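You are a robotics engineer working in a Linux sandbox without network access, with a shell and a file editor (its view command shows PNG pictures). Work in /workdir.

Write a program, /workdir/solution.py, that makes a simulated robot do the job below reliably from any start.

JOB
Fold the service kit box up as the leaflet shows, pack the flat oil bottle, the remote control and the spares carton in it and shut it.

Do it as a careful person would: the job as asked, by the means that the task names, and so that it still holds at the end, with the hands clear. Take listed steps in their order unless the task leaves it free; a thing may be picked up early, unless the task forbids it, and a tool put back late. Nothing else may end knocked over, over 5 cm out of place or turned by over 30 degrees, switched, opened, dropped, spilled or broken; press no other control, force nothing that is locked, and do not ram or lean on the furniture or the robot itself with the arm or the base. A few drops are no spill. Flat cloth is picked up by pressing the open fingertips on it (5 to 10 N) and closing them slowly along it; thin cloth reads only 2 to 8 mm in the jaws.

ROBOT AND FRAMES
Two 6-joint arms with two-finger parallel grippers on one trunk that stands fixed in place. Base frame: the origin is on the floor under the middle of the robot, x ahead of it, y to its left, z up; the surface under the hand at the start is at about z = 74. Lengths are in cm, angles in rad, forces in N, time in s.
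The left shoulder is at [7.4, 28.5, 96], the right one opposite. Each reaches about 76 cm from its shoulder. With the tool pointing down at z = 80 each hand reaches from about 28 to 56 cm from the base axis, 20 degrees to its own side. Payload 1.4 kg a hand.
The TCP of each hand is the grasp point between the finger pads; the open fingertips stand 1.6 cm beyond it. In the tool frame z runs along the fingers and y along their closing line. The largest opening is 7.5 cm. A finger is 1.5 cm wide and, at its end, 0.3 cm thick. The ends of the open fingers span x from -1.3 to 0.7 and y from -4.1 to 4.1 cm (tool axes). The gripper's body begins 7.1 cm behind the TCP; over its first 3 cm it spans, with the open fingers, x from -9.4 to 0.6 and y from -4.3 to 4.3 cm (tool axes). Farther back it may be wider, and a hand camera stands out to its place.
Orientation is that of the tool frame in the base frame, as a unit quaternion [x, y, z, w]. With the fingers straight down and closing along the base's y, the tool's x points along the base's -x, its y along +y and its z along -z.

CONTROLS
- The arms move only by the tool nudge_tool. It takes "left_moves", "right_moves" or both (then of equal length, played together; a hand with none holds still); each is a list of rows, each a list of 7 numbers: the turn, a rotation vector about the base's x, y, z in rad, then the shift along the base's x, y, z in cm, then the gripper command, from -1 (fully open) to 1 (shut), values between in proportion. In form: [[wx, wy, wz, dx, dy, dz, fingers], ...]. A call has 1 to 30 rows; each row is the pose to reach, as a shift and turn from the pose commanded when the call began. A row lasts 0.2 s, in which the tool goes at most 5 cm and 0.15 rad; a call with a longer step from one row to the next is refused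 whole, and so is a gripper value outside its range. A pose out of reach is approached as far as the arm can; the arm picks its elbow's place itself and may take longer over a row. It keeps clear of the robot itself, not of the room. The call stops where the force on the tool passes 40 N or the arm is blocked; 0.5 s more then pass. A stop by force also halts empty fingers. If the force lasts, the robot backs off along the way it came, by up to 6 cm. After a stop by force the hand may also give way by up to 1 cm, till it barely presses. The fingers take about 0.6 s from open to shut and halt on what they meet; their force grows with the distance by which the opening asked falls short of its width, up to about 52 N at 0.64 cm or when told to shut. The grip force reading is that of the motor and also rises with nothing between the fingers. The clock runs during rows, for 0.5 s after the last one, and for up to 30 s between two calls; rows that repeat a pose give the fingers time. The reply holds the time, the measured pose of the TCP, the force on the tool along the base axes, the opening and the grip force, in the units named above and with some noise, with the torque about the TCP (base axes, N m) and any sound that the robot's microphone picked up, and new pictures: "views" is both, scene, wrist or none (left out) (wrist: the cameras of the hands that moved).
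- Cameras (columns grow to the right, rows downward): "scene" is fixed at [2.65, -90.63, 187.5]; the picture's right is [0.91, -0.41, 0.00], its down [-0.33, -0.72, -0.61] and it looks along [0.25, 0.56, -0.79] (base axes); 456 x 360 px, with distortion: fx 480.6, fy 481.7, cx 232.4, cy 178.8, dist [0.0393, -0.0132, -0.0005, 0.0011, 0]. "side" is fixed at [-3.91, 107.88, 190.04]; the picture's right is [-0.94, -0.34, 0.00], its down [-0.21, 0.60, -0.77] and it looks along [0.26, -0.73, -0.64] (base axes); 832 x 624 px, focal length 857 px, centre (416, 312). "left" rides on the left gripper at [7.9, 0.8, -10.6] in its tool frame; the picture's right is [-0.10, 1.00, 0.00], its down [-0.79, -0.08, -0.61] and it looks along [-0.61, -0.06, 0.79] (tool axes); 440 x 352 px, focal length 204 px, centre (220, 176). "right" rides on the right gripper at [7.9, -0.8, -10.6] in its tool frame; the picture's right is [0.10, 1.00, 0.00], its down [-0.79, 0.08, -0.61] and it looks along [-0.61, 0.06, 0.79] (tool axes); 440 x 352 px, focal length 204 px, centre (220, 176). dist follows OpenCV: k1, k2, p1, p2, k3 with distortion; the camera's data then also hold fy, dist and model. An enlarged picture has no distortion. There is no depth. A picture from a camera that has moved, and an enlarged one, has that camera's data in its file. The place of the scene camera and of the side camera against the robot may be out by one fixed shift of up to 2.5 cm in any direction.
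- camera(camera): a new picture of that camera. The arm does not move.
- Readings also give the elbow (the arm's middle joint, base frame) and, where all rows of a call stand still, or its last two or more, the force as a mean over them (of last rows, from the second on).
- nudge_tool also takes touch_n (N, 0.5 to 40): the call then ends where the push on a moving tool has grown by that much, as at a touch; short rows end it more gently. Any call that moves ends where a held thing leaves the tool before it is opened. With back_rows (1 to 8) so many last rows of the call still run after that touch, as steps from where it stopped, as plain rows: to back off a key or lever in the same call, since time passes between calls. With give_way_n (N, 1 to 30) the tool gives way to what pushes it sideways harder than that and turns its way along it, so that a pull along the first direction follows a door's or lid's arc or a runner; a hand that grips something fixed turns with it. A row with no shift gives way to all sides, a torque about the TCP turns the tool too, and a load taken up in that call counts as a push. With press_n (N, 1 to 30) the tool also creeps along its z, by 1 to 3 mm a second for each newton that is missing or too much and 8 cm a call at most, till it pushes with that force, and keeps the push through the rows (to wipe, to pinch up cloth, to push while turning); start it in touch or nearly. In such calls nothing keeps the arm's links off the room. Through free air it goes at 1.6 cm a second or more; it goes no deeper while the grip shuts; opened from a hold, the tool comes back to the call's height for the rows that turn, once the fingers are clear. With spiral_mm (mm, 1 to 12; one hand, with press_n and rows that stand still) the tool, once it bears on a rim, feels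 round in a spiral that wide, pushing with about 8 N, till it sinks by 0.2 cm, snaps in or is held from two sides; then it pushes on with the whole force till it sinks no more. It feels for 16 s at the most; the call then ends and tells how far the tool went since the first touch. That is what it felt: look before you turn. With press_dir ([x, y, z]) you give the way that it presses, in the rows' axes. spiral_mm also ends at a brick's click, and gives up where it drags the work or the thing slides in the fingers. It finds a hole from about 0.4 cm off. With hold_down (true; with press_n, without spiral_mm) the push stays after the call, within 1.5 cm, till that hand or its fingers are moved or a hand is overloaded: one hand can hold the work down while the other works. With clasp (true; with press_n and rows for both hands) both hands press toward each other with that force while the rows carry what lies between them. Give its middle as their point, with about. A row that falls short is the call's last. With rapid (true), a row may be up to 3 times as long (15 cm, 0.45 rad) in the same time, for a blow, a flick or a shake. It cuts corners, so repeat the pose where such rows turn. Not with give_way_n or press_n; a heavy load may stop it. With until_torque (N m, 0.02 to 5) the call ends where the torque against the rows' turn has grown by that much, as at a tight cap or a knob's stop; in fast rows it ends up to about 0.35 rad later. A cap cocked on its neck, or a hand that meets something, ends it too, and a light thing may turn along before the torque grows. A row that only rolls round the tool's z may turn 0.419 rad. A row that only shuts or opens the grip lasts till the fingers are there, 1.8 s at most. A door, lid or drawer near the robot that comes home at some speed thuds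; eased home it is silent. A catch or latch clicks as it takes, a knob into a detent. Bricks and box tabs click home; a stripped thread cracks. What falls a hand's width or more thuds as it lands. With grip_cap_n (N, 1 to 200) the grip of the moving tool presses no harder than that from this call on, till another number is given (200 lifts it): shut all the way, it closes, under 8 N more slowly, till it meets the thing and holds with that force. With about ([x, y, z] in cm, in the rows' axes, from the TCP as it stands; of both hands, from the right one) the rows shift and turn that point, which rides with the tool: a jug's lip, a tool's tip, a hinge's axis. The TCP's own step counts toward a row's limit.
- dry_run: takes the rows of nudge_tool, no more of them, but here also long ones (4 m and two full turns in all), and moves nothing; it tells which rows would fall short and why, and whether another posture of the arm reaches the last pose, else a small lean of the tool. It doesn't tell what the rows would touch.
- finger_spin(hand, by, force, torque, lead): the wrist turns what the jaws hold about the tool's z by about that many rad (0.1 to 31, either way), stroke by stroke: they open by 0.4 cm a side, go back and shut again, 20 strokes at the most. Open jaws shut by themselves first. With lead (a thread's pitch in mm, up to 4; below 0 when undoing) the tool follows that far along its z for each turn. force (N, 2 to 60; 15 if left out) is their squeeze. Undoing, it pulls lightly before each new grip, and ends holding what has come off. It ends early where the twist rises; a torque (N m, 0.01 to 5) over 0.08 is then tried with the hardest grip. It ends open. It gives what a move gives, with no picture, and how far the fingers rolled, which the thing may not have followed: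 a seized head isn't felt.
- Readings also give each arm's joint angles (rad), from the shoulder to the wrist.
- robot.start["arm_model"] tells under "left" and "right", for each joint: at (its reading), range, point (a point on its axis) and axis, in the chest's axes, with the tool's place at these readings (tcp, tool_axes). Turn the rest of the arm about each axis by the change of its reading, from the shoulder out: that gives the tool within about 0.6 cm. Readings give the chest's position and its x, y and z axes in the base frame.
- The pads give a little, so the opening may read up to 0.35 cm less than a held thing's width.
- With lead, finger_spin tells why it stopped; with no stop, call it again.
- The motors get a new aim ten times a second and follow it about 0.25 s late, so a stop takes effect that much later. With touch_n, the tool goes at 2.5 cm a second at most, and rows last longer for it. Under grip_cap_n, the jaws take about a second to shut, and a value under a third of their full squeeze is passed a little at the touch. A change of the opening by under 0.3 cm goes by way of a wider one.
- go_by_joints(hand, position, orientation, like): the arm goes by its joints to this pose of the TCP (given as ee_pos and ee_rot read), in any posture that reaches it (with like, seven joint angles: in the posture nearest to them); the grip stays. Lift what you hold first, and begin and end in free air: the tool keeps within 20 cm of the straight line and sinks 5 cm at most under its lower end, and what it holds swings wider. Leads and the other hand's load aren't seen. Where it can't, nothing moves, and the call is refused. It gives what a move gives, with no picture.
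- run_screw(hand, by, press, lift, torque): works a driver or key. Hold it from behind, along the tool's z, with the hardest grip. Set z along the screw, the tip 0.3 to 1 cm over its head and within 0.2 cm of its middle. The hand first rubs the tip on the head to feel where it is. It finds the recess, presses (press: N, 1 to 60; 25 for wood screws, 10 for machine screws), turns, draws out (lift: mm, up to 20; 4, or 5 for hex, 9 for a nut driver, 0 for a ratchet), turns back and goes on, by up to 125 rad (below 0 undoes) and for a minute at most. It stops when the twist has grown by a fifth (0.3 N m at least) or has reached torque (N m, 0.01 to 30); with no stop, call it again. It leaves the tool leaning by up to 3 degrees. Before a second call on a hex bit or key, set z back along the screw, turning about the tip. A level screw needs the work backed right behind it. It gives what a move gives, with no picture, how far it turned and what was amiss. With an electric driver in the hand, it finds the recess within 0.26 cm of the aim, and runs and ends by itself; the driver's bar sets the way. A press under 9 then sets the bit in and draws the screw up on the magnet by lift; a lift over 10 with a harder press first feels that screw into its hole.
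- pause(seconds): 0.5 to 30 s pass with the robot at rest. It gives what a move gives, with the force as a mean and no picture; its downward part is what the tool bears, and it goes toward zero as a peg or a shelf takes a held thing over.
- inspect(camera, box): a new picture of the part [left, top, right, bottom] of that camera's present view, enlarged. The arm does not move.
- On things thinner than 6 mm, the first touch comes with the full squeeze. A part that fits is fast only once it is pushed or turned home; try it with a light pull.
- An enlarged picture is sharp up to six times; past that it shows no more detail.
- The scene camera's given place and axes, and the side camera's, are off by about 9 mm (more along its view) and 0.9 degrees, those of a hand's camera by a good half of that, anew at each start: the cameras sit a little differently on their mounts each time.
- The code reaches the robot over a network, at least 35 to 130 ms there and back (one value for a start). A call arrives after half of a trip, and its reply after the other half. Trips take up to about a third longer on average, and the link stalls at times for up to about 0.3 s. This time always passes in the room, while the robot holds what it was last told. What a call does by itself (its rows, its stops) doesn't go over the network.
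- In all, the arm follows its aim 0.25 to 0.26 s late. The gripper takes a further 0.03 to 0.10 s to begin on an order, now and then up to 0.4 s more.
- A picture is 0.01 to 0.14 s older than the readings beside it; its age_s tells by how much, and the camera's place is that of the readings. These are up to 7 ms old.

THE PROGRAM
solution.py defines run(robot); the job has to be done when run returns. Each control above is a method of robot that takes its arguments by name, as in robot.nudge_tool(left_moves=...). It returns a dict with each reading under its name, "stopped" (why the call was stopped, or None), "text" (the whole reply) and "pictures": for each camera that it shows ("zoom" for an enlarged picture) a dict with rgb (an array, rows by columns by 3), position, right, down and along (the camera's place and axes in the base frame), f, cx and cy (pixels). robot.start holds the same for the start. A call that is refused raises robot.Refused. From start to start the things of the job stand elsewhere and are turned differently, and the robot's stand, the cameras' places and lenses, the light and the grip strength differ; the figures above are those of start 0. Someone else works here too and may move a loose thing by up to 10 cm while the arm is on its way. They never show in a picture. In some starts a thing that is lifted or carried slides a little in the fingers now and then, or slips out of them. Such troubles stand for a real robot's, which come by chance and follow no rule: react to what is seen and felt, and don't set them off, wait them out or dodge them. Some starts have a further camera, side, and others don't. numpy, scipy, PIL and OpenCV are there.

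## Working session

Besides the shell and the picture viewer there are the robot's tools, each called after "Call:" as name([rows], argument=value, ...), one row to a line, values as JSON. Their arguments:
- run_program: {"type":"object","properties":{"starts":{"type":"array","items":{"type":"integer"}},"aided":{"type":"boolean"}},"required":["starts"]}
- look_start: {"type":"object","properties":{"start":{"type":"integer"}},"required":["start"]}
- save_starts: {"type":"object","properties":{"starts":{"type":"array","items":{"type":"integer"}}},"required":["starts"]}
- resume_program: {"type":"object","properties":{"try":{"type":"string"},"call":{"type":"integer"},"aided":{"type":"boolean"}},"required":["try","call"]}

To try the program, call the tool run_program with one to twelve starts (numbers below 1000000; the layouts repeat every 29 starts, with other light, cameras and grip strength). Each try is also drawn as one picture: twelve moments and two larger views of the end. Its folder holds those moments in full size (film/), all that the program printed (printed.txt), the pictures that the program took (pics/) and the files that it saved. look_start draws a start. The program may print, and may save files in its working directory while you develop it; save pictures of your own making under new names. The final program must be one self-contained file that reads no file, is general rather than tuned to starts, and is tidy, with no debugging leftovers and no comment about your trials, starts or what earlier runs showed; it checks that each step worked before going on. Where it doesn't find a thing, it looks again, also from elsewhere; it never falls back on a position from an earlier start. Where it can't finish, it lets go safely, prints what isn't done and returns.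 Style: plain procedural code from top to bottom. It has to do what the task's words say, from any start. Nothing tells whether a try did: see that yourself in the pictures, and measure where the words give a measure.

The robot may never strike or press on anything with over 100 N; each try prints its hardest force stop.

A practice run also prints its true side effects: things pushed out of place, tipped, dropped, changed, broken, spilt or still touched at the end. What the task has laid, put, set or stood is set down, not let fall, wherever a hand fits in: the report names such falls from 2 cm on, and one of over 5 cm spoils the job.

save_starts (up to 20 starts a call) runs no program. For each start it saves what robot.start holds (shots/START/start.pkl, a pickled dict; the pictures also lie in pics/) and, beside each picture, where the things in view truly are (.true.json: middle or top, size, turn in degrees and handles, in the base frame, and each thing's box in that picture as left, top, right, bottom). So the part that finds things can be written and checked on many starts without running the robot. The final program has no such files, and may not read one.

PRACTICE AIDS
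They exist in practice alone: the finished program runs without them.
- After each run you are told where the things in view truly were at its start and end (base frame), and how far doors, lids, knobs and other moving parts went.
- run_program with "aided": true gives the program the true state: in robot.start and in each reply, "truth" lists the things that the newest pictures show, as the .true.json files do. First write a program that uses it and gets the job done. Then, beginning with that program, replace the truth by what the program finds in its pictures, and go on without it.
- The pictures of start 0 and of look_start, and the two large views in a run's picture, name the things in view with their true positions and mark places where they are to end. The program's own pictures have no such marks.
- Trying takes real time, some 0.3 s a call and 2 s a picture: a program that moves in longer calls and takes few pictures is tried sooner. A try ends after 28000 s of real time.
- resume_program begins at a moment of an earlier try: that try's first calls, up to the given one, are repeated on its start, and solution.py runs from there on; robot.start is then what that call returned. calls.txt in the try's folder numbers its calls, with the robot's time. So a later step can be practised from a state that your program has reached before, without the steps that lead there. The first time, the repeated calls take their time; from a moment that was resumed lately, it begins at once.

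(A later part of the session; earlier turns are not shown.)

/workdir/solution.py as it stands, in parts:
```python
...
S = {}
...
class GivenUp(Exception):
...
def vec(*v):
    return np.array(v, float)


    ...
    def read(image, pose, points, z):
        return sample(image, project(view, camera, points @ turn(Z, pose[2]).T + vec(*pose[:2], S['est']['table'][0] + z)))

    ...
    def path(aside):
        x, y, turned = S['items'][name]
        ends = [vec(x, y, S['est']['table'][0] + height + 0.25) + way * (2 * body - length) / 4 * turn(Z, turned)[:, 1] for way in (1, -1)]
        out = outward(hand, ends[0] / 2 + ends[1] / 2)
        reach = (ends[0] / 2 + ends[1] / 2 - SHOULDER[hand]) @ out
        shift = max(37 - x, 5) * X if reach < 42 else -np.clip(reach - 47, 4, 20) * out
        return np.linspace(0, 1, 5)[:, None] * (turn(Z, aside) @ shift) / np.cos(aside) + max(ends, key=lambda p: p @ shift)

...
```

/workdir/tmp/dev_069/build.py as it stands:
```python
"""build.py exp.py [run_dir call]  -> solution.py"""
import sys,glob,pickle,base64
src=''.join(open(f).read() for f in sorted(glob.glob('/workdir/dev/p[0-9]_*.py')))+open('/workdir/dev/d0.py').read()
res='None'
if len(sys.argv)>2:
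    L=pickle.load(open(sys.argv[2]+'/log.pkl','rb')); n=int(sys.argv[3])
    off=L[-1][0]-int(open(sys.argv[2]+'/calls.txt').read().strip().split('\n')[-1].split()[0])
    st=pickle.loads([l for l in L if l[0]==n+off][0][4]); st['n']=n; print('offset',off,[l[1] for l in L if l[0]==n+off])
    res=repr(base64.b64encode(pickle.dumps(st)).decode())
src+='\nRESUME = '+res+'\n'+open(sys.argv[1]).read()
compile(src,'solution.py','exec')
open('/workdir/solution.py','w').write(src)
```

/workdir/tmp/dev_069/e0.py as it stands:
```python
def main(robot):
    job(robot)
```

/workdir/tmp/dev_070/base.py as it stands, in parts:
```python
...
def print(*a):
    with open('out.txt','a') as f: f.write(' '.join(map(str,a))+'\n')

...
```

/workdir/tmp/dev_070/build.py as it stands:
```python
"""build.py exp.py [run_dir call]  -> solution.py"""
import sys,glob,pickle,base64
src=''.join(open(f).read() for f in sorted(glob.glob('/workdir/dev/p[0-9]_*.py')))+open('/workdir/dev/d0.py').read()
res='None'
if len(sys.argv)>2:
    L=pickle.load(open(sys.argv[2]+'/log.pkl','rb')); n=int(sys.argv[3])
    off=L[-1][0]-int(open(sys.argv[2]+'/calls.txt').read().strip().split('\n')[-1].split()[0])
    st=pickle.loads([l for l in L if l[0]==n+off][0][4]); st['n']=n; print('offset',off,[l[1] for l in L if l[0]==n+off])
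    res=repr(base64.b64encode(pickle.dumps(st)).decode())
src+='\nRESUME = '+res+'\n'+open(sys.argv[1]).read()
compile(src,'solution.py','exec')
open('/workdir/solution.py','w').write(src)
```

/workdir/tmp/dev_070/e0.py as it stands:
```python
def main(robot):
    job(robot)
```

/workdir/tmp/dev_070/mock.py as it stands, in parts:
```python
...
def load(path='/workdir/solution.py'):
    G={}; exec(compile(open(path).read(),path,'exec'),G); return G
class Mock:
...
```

```bash
cd /workdir; for n in 145 153 146; do echo == $n; cat runs/070_start$n/printed.txt; ls runs/070_start$n; ls runs/070_start$n/pics | wc -l; done; sed -n 395,470p runs/070_start145/calls.txt | cut -c1-220
```

```text
== 145
Stopped because fold panel wing+ did not work. Not done: folding the box, packing it, shutting it.
calls.txt
film
film.png
pics
printed.txt
solution.py
170
== 153
Stopped because fold panel wing- did not work. Not done: folding the box, packing it, shutting it.
calls.txt
film
film.png
pics
printed.txt
solution.py
172
== 146
Stopped because pack oil bottle did not work. Not done: packing it, shutting it.
calls.txt
film
film.png
pics
printed.txt
solution.py
240
395 996.4 s nudge_tool
396 997.4 s nudge_tool
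397 998.4 s nudge_tool
398 1000.0 s nudge_tool
399 1001.1 s nudge_tool
400 1002.3 s nudge_tool
401 1003.3 s nudge_tool
402 1004.4 s nudge_tool
403 1005.4 s nudge_tool
404 1006.4 s nudge_tool
405 1007.4 s nudge_tool
406 1008.4 s nudge_tool
407 1020.9 s pause
408 1024.3 s nudge_tool
409 1026.9 s nudge_tool
410 1029.9 s nudge_tool
411 1036.7 s nudge_tool
412 1038.4 s nudge_tool
413 1045.3 s nudge_tool
414 1049.0 s nudge_tool
415 1052.0 s nudge_tool
416 1058.7 s nudge_tool
417 1059.4 s nudge_tool
418 1061.0 s nudge_tool
419 1062.0 s nudge_tool
420 1063.0 s nudge_tool
421 1064.5 s nudge_tool
422 1065.7 s nudge_tool
423 1066.9 s nudge_tool
424 1067.9 s nudge_tool
425 1068.8 s nudge_tool
426 1069.8 s nudge_tool
427 1070.8 s nudge_tool
428 1071.8 s nudge_tool
429 1072.8 s nudge_tool
430 1073.8 s nudge_tool
431 1086.3 s pause
432 1089.7 s nudge_tool
433 1092.3 s nudge_tool
434 1095.3 s nudge_tool
435 1102.0 s nudge_tool
436 1103.8 s nudge_tool
437 1111.2 s nudge_tool
438 1114.8 s nudge_tool
439 1117.8 s nudge_tool
440 1124.5 s nudge_tool
441 1125.2 s nudge_tool
442 1126.8 s nudge_tool
443 1127.8 s nudge_tool
444 1128.8 s nudge_tool
445 1129.8 s nudge_tool
446 1131.3 s nudge_tool
447 1132.5 s nudge_tool
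448 1133.9 s nudge_tool
449 1134.9 s nudge_tool
450 1135.9 s nudge_tool
451 1136.8 s nudge_tool
452 1137.8 s nudge_tool
453 1138.8 s nudge_tool
454 1139.8 s nudge_tool
455 1140.7 s nudge_tool
456 1141.8 s nudge_tool
457 1154.4 s pause
458 1158.0 s nudge_tool
459 1160.5 s nudge_tool
460 1163.7 s nudge_tool
461 1170.5 s nudge_tool
462 1172.3 s nudge_tool
463 1178.7 s nudge_tool
464 1182.3 s nudge_tool
465 1185.3 s nudge_tool
466 1192.0 s nudge_tool
467 1192.8 s nudge_tool
468 1194.3 s nudge_tool
469 1195.3 s nudge_tool
470 1196.3 s nudge_tool
```

View /workdir/runs/070_start145/film.png

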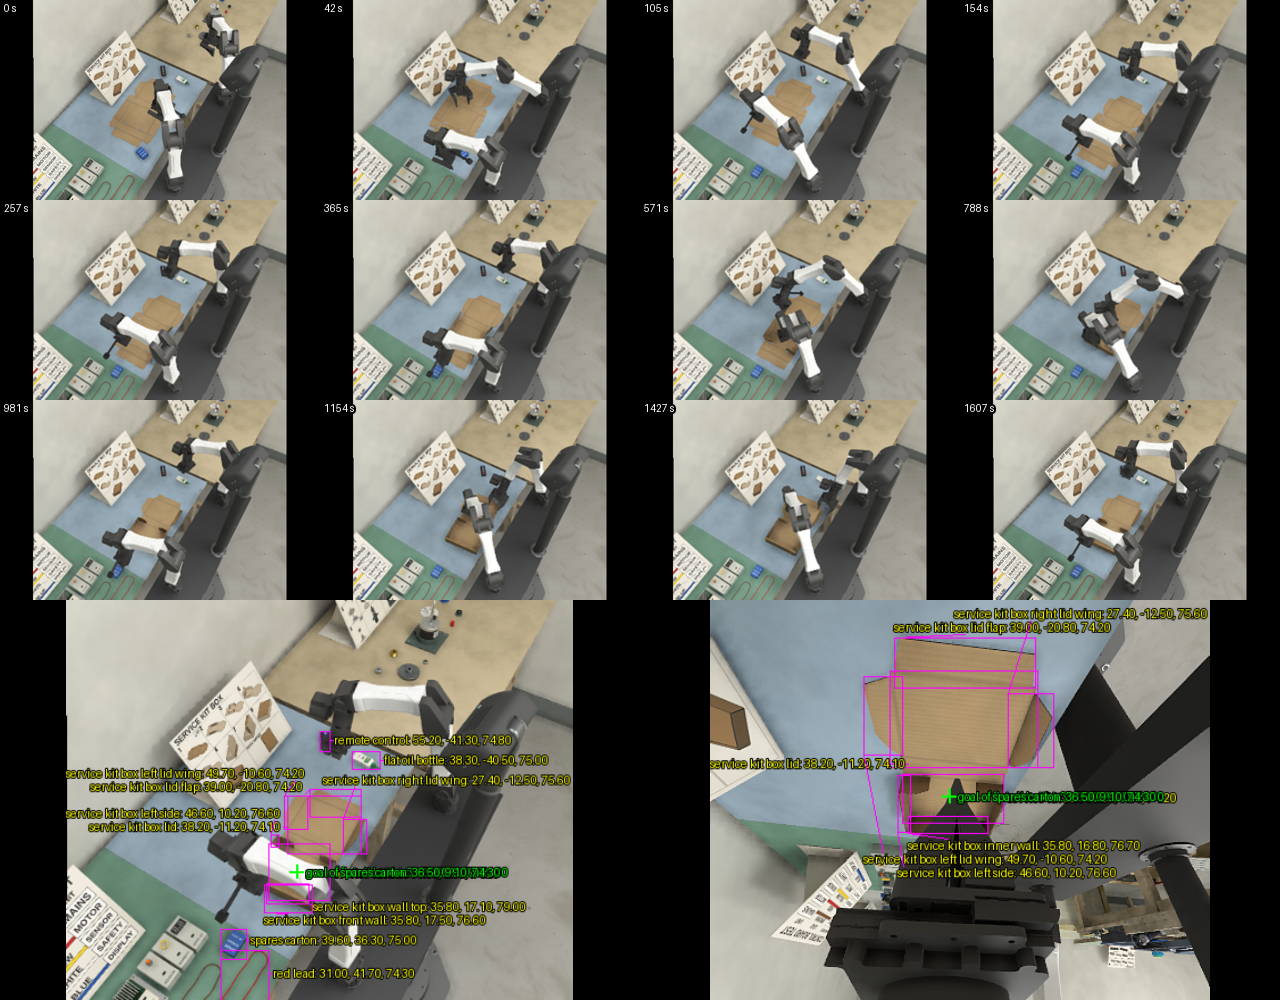

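View /workdir/runs/070_start146/film.png

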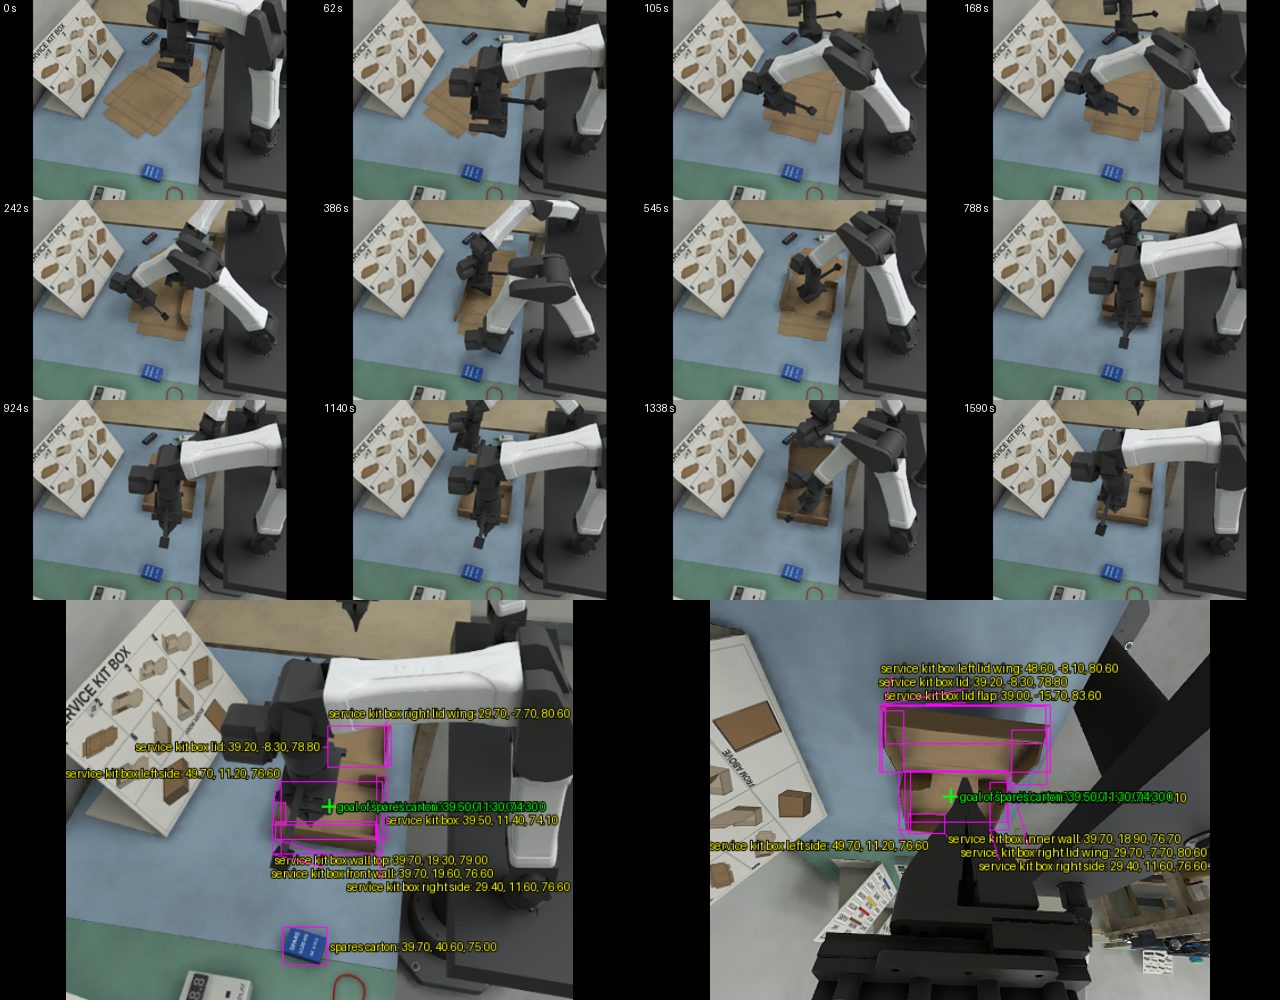

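```bash
cd /workdir; ls runs/070_start145/film runs/070_start153/film | tr '\n' ' '; cat dev/mock.py | head -120; sed -n 1,200p dev/d0.py | head -90
```

```text
runs/070_start145/film: 00_0s.png 01_42s.png 02_105s.png 03_154s.png 04_257s.png 05_365s.png 06_571s.png 07_788s.png 08_981s.png 09_1154s.png 10_1427s.png 11_1607s.png  runs/070_start153/film: 00_0s.png 01_65s.png 02_103s.png 03_175s.png 04_280s.png 05_398s.png 06_619s.png 07_809s.png 08_1014s.png 09_1259s.png 10_1471s.png 11_1726s.png """kinematic mock: python3 dev/mock.py start  (uses solution.py)"""
import sys,pickle,json,glob,os,time
sys.path.insert(0,'/workdir/dev')
from lay import layout
def load(path='/workdir/solution.py'):
    G={}; exec(compile(open(path).read(),path,'exec'),G); return G
class Mock:
    class Refused(Exception): pass
    def __init__(s,G,n):
        s.G=G; s.start=pickle.load(open('/workdir/shots/%d/start.pkl'%n,'rb')); s.start['truth']=list(layout(n).values()); s.r=dict(s.start); s.t=0; s.calls=0
    def nudge_tool(s,**k):
        G=s.G; np=G['np']; S=G['S']; r=dict(s.r); r['stopped']=None; r['text']='heard: click' if any(g['f'][2]<-15 and 0.3<g['w']<1.2 for g in S['goal'].values()) else ''; r['truth']=[]; r['pictures']={}
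        for h in G['HANDS']:
            if h+'_moves' in k:
                q=S['want'][h].copy(); w=S['goal'][h]['w']
                if k.get('grip_cap_n')==25 and S['goal'][h]['p'][2]<75.1 and abs(S['goal'][h]['R'][2,1])<.3: s.hold=h,(4.2 if h=='left' else 3.6)
                if k.get('grip_cap_n')==200: s.hold=None
                if getattr(s,'hold',None) and s.hold[0]==h: w=s.hold[1]
                if h=='left': q=(q-[0,0,0,0,np.pi,0])*[-1,1,1,1,-1,-1]
                r[h+'_joint angles']=[q[0],q[1],0,*q[2:]]; r[h+'_grip_width']=round(w,2); n=len(k[h+'_moves']); r[h+'_finger_force']=10
                if k.get('views'): r['pictures'][h]={}
        s.t+=0.2*n+0.7; s.calls+=1; r['time_s']=s.t; s.r=r
        g=G['gap'](*[G['arm_balls'](h,S['goal'][h]) for h in G['HANDS']])
        if g<1: G['say']('ARMS',g)
        return r
    def go_by_joints(s,**k): return s.r
    def pause(s,seconds): s.t+=seconds; return s.r
    def inspect(s,**k): return {**s.r,'pictures':{'zoom':{}}}
    def camera(s,**k): return {**s.r,'pictures':{k['camera']:{}}}
if __name__=='__main__':
    d='/workdir/tmp/m%s'%sys.argv[1]; os.makedirs(d,exist_ok=True); os.chdir(d); open('out.txt','w').close()
    G=load(); G['MOCK']=True
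    m=Mock(G,int(sys.argv[1]))
    if len(sys.argv)>2:
        L=pickle.load(open('/workdir/'+sys.argv[2]+'/log.pkl','rb')); m.r=[l for l in L if l[0]<=int(sys.argv[3]) and 'left_ee_pos' in l[3]][-1][3]; m.r['text']=''; m.r['pictures']={}; m.start=m.r
    t=time.time(); G['run'](m); print(open('out.txt').read(), 'cpu %.1f'%(time.time()-t),'sim %.0f'%m.t,'calls',m.calls)

# ======== development harness
import pickle, time, traceback, base64
LOG = []
MOCK = False
V = 'wrist'
LAST = 'wrist'
TRIES = 3
AID = True
_call = call
def call(name, **args):
    r = _call(name, **args)
    S['n'] = S.get('n', 0) + 1
    rec = {k: v for k, v in r.items() if k not in ('pictures', 'text')}
    rec['pics'] = {c: {a: b for a, b in p.items() if a != 'rgb'} for c, p in (r.get('pictures') or {}).items()}
    if not MOCK:
        for c, p in (r.get('pictures') or {}).items():
            cv2.imwrite('c%03d_%s.png' % (S['n'], c), p['rgb'][:, :, ::-1])
        LOG.append((S['n'], name, args, rec, pickle.dumps({k: v for k, v in S.items() if k not in ('robot', 'reply', 'views', 'scene', 'free', 'T') and not k.startswith('_')})))
    T = things(r); S.setdefault('T', {}).update(T)
    if r.get('stopped'): say('STOP', r['stopped'][:110])
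    snd = [l for l in r['text'].split('\n') if l and name == 'nudge_tool' and not l.startswith(('left_', 'right_', 'chest', 'time_s')) and 'joints allow' not in l and 'stops so far' not in l and not r.get('stopped')]
    if snd: say('NOTE', snd)
    return r
_take_view = take_view
def take_view(camera, pic):
    v = _take_view(camera, pic) if 'rgb' in pic else {'hand': camera}
    v['n'] = S.get('n', 0)
    return v
def note(kind, **data):
    if not MOCK: LOG.append((S.get('n', 0), kind, data, {}, pickle.dumps({k: v for k, v in S.items() if k not in ('robot', 'reply', 'views', 'scene', 'free') and not k.startswith('_')})))
def ids(views): return [(v['n'], v['hand']) for v in views]
def say(*a):
    with open('out.txt', 'a') as f: f.write('[%d] ' % S.get('n', 0) + ' '.join(str(np.round(x, 2)) if isinstance(x, (np.ndarray, float)) else str(tuple(round(float(y), 2) if isinstance(y, float) else y for y in x)) if isinstance(x, (tuple, list)) else str(x) for x in a) + '\n')
NAMES = {'left side': 'side-', 'right side': 'side+', 'left front ear': 'ear-', 'right front ear': 'ear+', 'left back ear': 'rear-', 'right back ear': 'rear+', 'front wall': 'front', 'wall top': 'top', 'inner wall': 'inner', 'back wall': 'back', 'lid': 'lid', 'lid flap': 'flap', 'left lid wing': 'wing-', 'right lid wing': 'wing+', 'flat oil bottle': 'oil bottle'}
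def things(r):
    out = {}
    for x in r.get('truth') or []:
        n = x['name'].replace('service kit ', '').replace('box ', '')
        if NAMES.get(n, n) in PANELS or NAMES.get(n, n) in ITEMS or n == 'box': out[NAMES.get(n, n)] = x
    return out
def true_box(T):
    b = T['box']; a = np.radians(b['yaw']); num = []
    for n in ('front', 'back'):
        if n in T: num.append((vec(*T[n]['pivot']) - b['centre']) * (1 if n == 'back' else -1))
    for n in ('side+', 'side-'):
        if n in T: num.append(turn(Z, np.pi / 2) @ (vec(*T[n]['pivot']) - b['centre']) * (1 if n == 'side+' else -1))
    if num:
        d = np.sum(num, 0); a2 = np.arctan2(-d[0], d[1]); a += np.clip((a2 - a + np.pi) % (2 * np.pi) - np.pi, -.009, .009)
    return vec(*b['centre'][:2], a)
def hinges(r, T=None):
    T = T or things(r); out = []
    for n in CREASES + ['box']:
        if n in T:
            t = '%s=%.0f' % (n, T[n]['now']) if n != 'box' else 'box %s %s t%s' % (T['box']['centre'], T['box']['yaw'], T['box']['tilt'])
            if t.replace('-0', '0') != S.setdefault('_h', {}).get(n, n + '=0'): out.append(t)
            S['_h'][n] = t.replace('-0', '0')
    return ' '.join(out)
def peek(tag='', rad=16):
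    if MOCK or 'side' not in S['cams']: return
    p = S['cams']['side']; L = (on_box(0, 0, 3) - p['position']) @ np.column_stack([p['right'], p['down'], p['along']]); u, v = p['f'] * L[:2] / L[2] + [p['cx'], p['cy']]; s = p['f'] * rad / L[2]
    r = call('inspect', camera='side', box=[int(max(0, u - s * 1.3)), int(max(0, v - s)), int(min(832, u + s * 1.3)), int(min(624, v + s))]); say(tag, 'peek', hinges(r))
def run(robot):
    np.set_printoptions(suppress=True, linewidth=200)
    try:
        if RESUME:
            S.update(pickle.loads(base64.b64decode(RESUME))); S['robot'] = robot; S['reply'] = robot.start
            S.setdefault('shifts', 0)
            if 'edge' in S: S['free'] = true_free()
        else:
            if not MOCK: pickle.dump({k: v for k, v in robot.start.items()}, open('start.pkl', 'wb'))
            S['cams'] = {c: {a: b for a, b in p.items() if a != 'rgb'} for c, p in robot.start['pictures'].items()}
            S['T'] = things(robot.start)
        main(robot)
    except Exception:
        say(traceback.format_exc())
    finally:
        say('END', S['reply']['time_s'])
        if not MOCK: pickle.dump(LOG, open('log.pkl', 'wb'))
def held(hold): return (S['_free'], *(box_frame()[1].T @ (hold['p'] - on_box(0, 0)))[:2], *hold['R'][:2, 2])
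def trace(h, tag=''):
    if MOCK: return
    r = S['reply']; o, A = box_frame(); g = S['goal'][h]; R = hand_pose(h)[1]
    f = lambda v, k=1: ','.join('%.*f' % (k, x) for x in v)
    z = A.T @ R[:, 2]; want = g['p'] + g['e'] * g['R'][:, 1]
    say(tag, h[0].upper(), f(A.T @ (want - o)), 'miss', f(A.T @ (fingertip(h) - want)), 'tilt', f(np.degrees(np.arctan2(z[:2], -z[2])), 0), 'w', r[h + '_grip_width'], '%.0fN' % r[h + '_finger_force'],
        'f', f(A.T @ g['f'], 0), 'F', f(A.T @ vec(*r.get(h + '_mean force', r[h + '_ft_force'])), 0), hinges(r))
LAYOUT = [(48.9, -0.1), (47.8, 7.6), (40.8, -7.7), (46.6, -1.6), (46.8, 1.0), (44.8, -10.8), (48.4, -14.9), (41.3, -7.9), (46.2, -12.2), (41.1, -7.5), (45.5, -19.4), (33.7, -17.7), (39.0, -18.0), (41.3, -12.5), (47.6, -1.7), (47.0, -3.3), (49.7, -14.3), (45.3, -8.2), (47.5, -9.7), (38.1, 8.0), (43.0, -7.5), (51.2, -11.6), (41.1, 8.3), (38.4, -16.5), (46.2, -6.3), (50.3, -16.5), (52.7, 5.4), (37.8, -1.9), (44.3, -2.1)]
EDGES = [23,23,21,25,34,23,25,21,22,19,27,18.5,17,28.5,25,31,27,28,29,24.5,23,33.5,24,18,30,22,31,17,25]
FEET = [(70,-2,72,-34),(66,-8,76,26),(56,36,65,-4),(71,29,73,-12),(76,4,80,36),(68,27,72,-12),(66,-26,70,12),(60,-30,72,5),(69,-38,69,5),(64,15,66,-24),(72,20,78,-20),(53,14,67,-25),(59,27,65,-15),(72,22,74,-22),(66,23,73,-15),(71,15,77,-30),(70,20,76,-20),(73,6,73,-32),(70,-7,72,30),(63,-30,72,8),(62,31,73,-8),(71,17,79,-22),(63,21,69,-12),(55,-22,60,20),(70,-22,78,15),(65,10,66,-28),(72,11,76,-28),(60,18,70,-14),(66,0,74,35)]
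```

View /workdir/runs/070_start153/film.png

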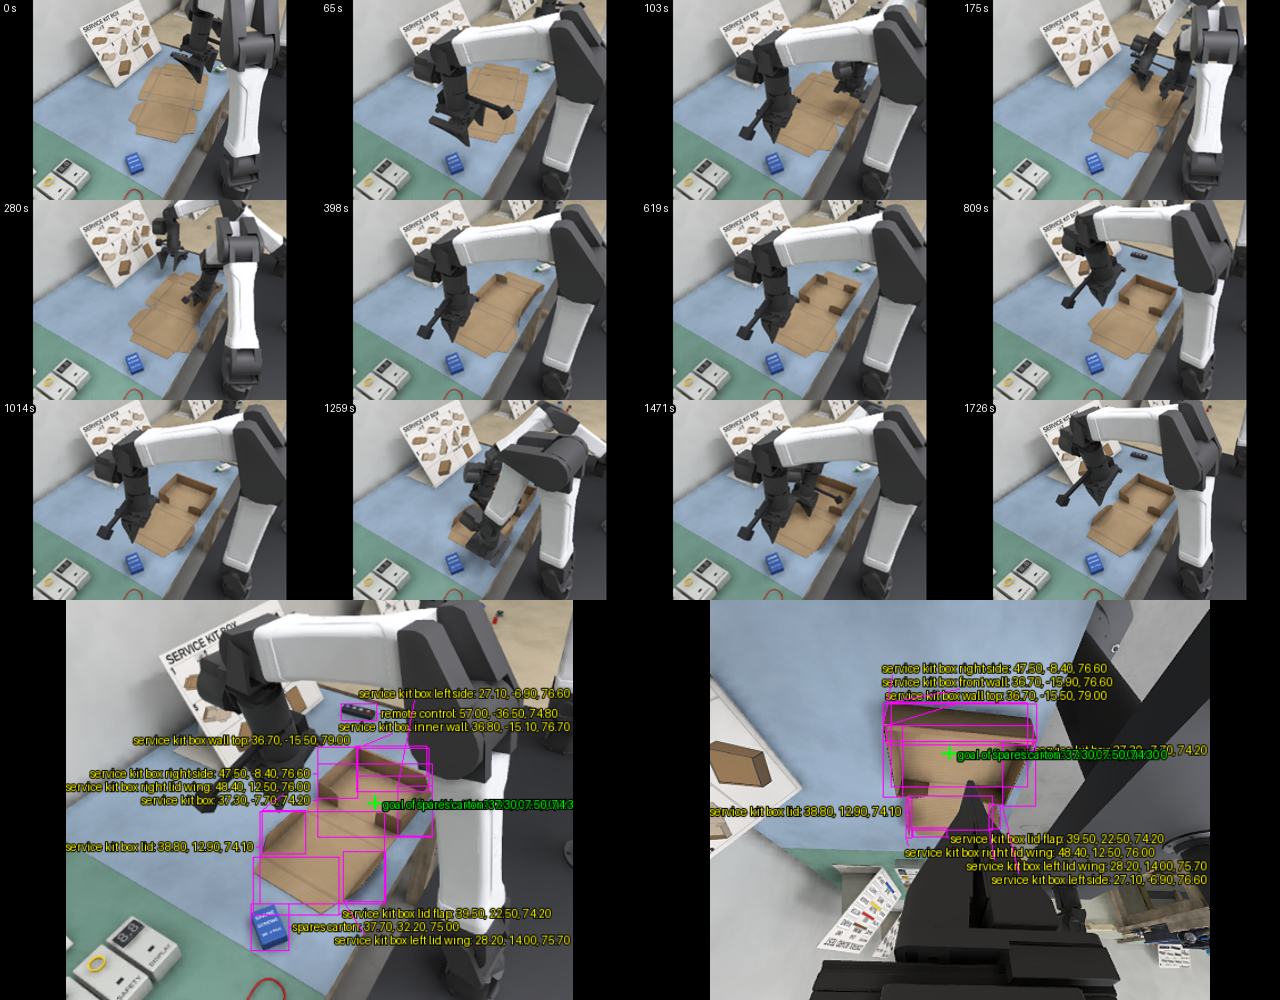

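```bash
cd /workdir; python3 - <<'E'
from PIL import Image
ims=[]
for f,c in (('145/film/09_1154s',(0.3,0.25,0.85,0.85)),('145/film/10_1427s',(0.3,0.25,0.85,0.85)),('153/film/09_1259s',(0.25,0.15,0.9,0.9)),('153/film/10_1471s',(0.25,0.15,0.9,0.9))):
    im=Image.open('runs/070_start%s.png'%f); w,h=im.size; print(w,h)
    ims.append(im.crop((int(c[0]*w),int(c[1]*h),int(c[2]*w),int(c[3]*h))).resize((700,600),Image.LANCZOS))
o=Image.new('RGB',(1400,1200))
for i,im in enumerate(ims): o.paste(im,(i%2*700,i//2*600))
o.save('tmp/w.png')
E
python3 dev/build.py dev/e0.py; cp solution.py tmp/devsol.py; cp tmp/solution_070.py solution.py
cat > tmp/wing.py <<'E'
import sys,os
sys.path.insert(0,'/workdir/dev')
from mock import *
os.makedirs('/workdir/tmp/mw',exist_ok=True); os.chdir('/workdir/tmp/mw'); open('out.txt','w').close()
G=load('/workdir/tmp/devsol.py'); G['MOCK']=True; np=G['np']; S=G['S']; vec=G['vec']
def setup(n,box,angles,edge):
    m=Mock(G,n); G['start_estimates'](m.start); G['start_arms'](m)
    S['est']['box']=vec(box[0],box[1],np.radians(box[2])); S['edge']=edge; S['place']=S['est']['box'].copy(); S['far'][:]=68
    G['expect']({'side+':89,'side-':89,'ear+':89,'ear-':89,'rear+':89,'rear-':89,'front':89,'top':80,'inner':99,**angles})
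    return m
if __name__=='__main__':
  for n,box,name,a,edge in ((0,(36.5,9.3,-175),'wing+',50,23),(0,(38,9,-180),'wing+',15,23),(8,(37.3,-7.7,-4),'wing-',58,22),(8,(38,-9,0),'wing-',15,22),(8,(40,-9,0),'wing-',15,22)):
    m=setup(n,box,{name:a},edge); G['bring']=lambda *a:None
    G['fold_panel'](name)
  print(open('out.txt').read())
E
python3 tmp/wing.py; grep -h "push wing" runs/069_start*/out.txt | head -40; sed -n 425,475p runs/070_start153/calls.txt | awk '{printf "%s:%s%s ", $1,$2,substr($4,1,1)}'
```

```text
640 400
640 400
640 400
640 400
[0] push wing+ right (25, -0.2, -0.3, -1) hold (3.24, 2.0, 17.0, -0.16, -0.19)
[20] push wing+ right (25, -0.06, -0.3, -1) hold (2.49, 2.0, 17.0, -0.16, -0.19)
[43] push wing- left (25, -0.2, 0.3, 1) hold (4.15, 1.0, 14.5, 0.17, 0.18)
[63] push wing- left (25, -0.06, 0.3, 1) hold (2.49, -2.0, 17.0, -0.16, 0.19)
[86] push wing- left (25, -0.2, 0.3, 1) hold (3.76, 1.0, 14.5, 0.17, 0.18)

[416] push wing+ left (25, -0.2, -0.15, -1) hold (3.89, -1.0, 17.0, 0.34, 0.02)
[452] push wing- left (25, -0.06, 0.45, 1) hold (4.13, -2.0, 17.0, -0.16, 0.2)
[314] push wing+ left (25, -0.2, -0.15, -1) hold (3.93, -1.0, 17.0, 0.34, 0.04)
[384] push wing- left (25, -0.13, 0.3, 1) hold (2.91, -2.0, 17.0, -0.16, 0.19)
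[374] push wing+ right (25, -0.06, -0.45, -1) hold (4.06, 2.0, 17.0, -0.16, -0.2)
[450] push wing- right (25, -0.2, 0.3, 1) hold (3.78, 1.0, 17.0, 0.17, -0.18)
[449] push wing+ left (25, -0.13, -0.3, -1) hold (3.82, -1.0, 14.5, 0.17, 0.18)
[496] push wing- left (25, -0.2, 0.3, 1) hold (3.84, 1.0, 14.5, 0.19, 0.16)
[454] push wing+ left (25, -0.2, -0.15, -1) hold (3.89, -1.0, 17.0, 0.34, 0.04)
[501] push wing- left (25, -0.2, 0.3, 1) hold (3.71, 1.0, 14.5, 0.17, 0.18)
[541] push wing- left (25, -0.2, 0.3, 1) hold (4.03, 1.0, 14.5, 0.17, 0.18)
[457] push wing+ left (25, -0.2, 0.0, -1) hold (4.21, -1.0, 14.5, 0.34, 0.03)
[497] push wing- left (25, -0.13, 0.3, 1) hold (4.09, 1.0, 14.5, -0.03, 0.34)
[529] push wing- left (25, -0.2, 0.3, 1) hold (4.03, 1.0, 14.5, 0.16, 0.19)
[397] push wing+ left (25, -0.2, -0.3, -1) hold (3.78, -1.0, 17.0, 0.16, 0.19)
[447] push wing- left (25, -0.2, 0.3, 1) hold (3.94, 1.0, 14.5, 0.19, 0.16)
[486] push wing- left (25, -0.2, 0.3, 1) hold (4.11, 1.0, 14.5, 0.18, 0.17)
[379] push wing+ left (25, -0.13, -0.3, -1) hold (4.22, -1.0, 14.5, 0.18, 0.17)
[427] push wing- left (25, -0.2, 0.3, 1) hold (3.64, 1.0, 14.5, 0.19, 0.16)
[455] push wing+ left (25, -0.2, -0.15, -1) hold (3.88, -1.0, 17.0, 0.34, 0.03)
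[500] push wing- left (25, -0.2, 0.3, 1) hold (3.84, 1.0, 14.5, 0.18, 0.17)
425:1098.6n 426:1099.8n 427:1101.0n 428:1102.0n 429:1103.0n 430:1103.9n 431:1104.9n 432:1105.9n 433:1106.9n 434:1119.5p 435:1122.8n 436:1125.4n 437:1128.7n 438:1135.4n 439:1137.2n 440:1140.4n 441:1144.8n 442:1146.2n 443:1149.3n 444:1152.1n 445:1153.1n 446:1154.1n 447:1155.1n 448:1156.7n 449:1158.1n 450:1161.9n 451:1165.8n 452:1171.2n 453:1174.8n 454:1177.8n 455:1184.4n 456:1185.2n 457:1186.8n 458:1187.8n 459:1188.8n 460:1190.1n 461:1191.3n 462:1192.5n 463:1193.5n 464:1194.5n 465:1195.5n 466:1196.5n 467:1197.5n 468:1198.4n 469:1199.4n 470:1200.4n 471:1201.4n 472:1214.0p 473:1217.6n 474:1220.2n 475:1223.4n 
```

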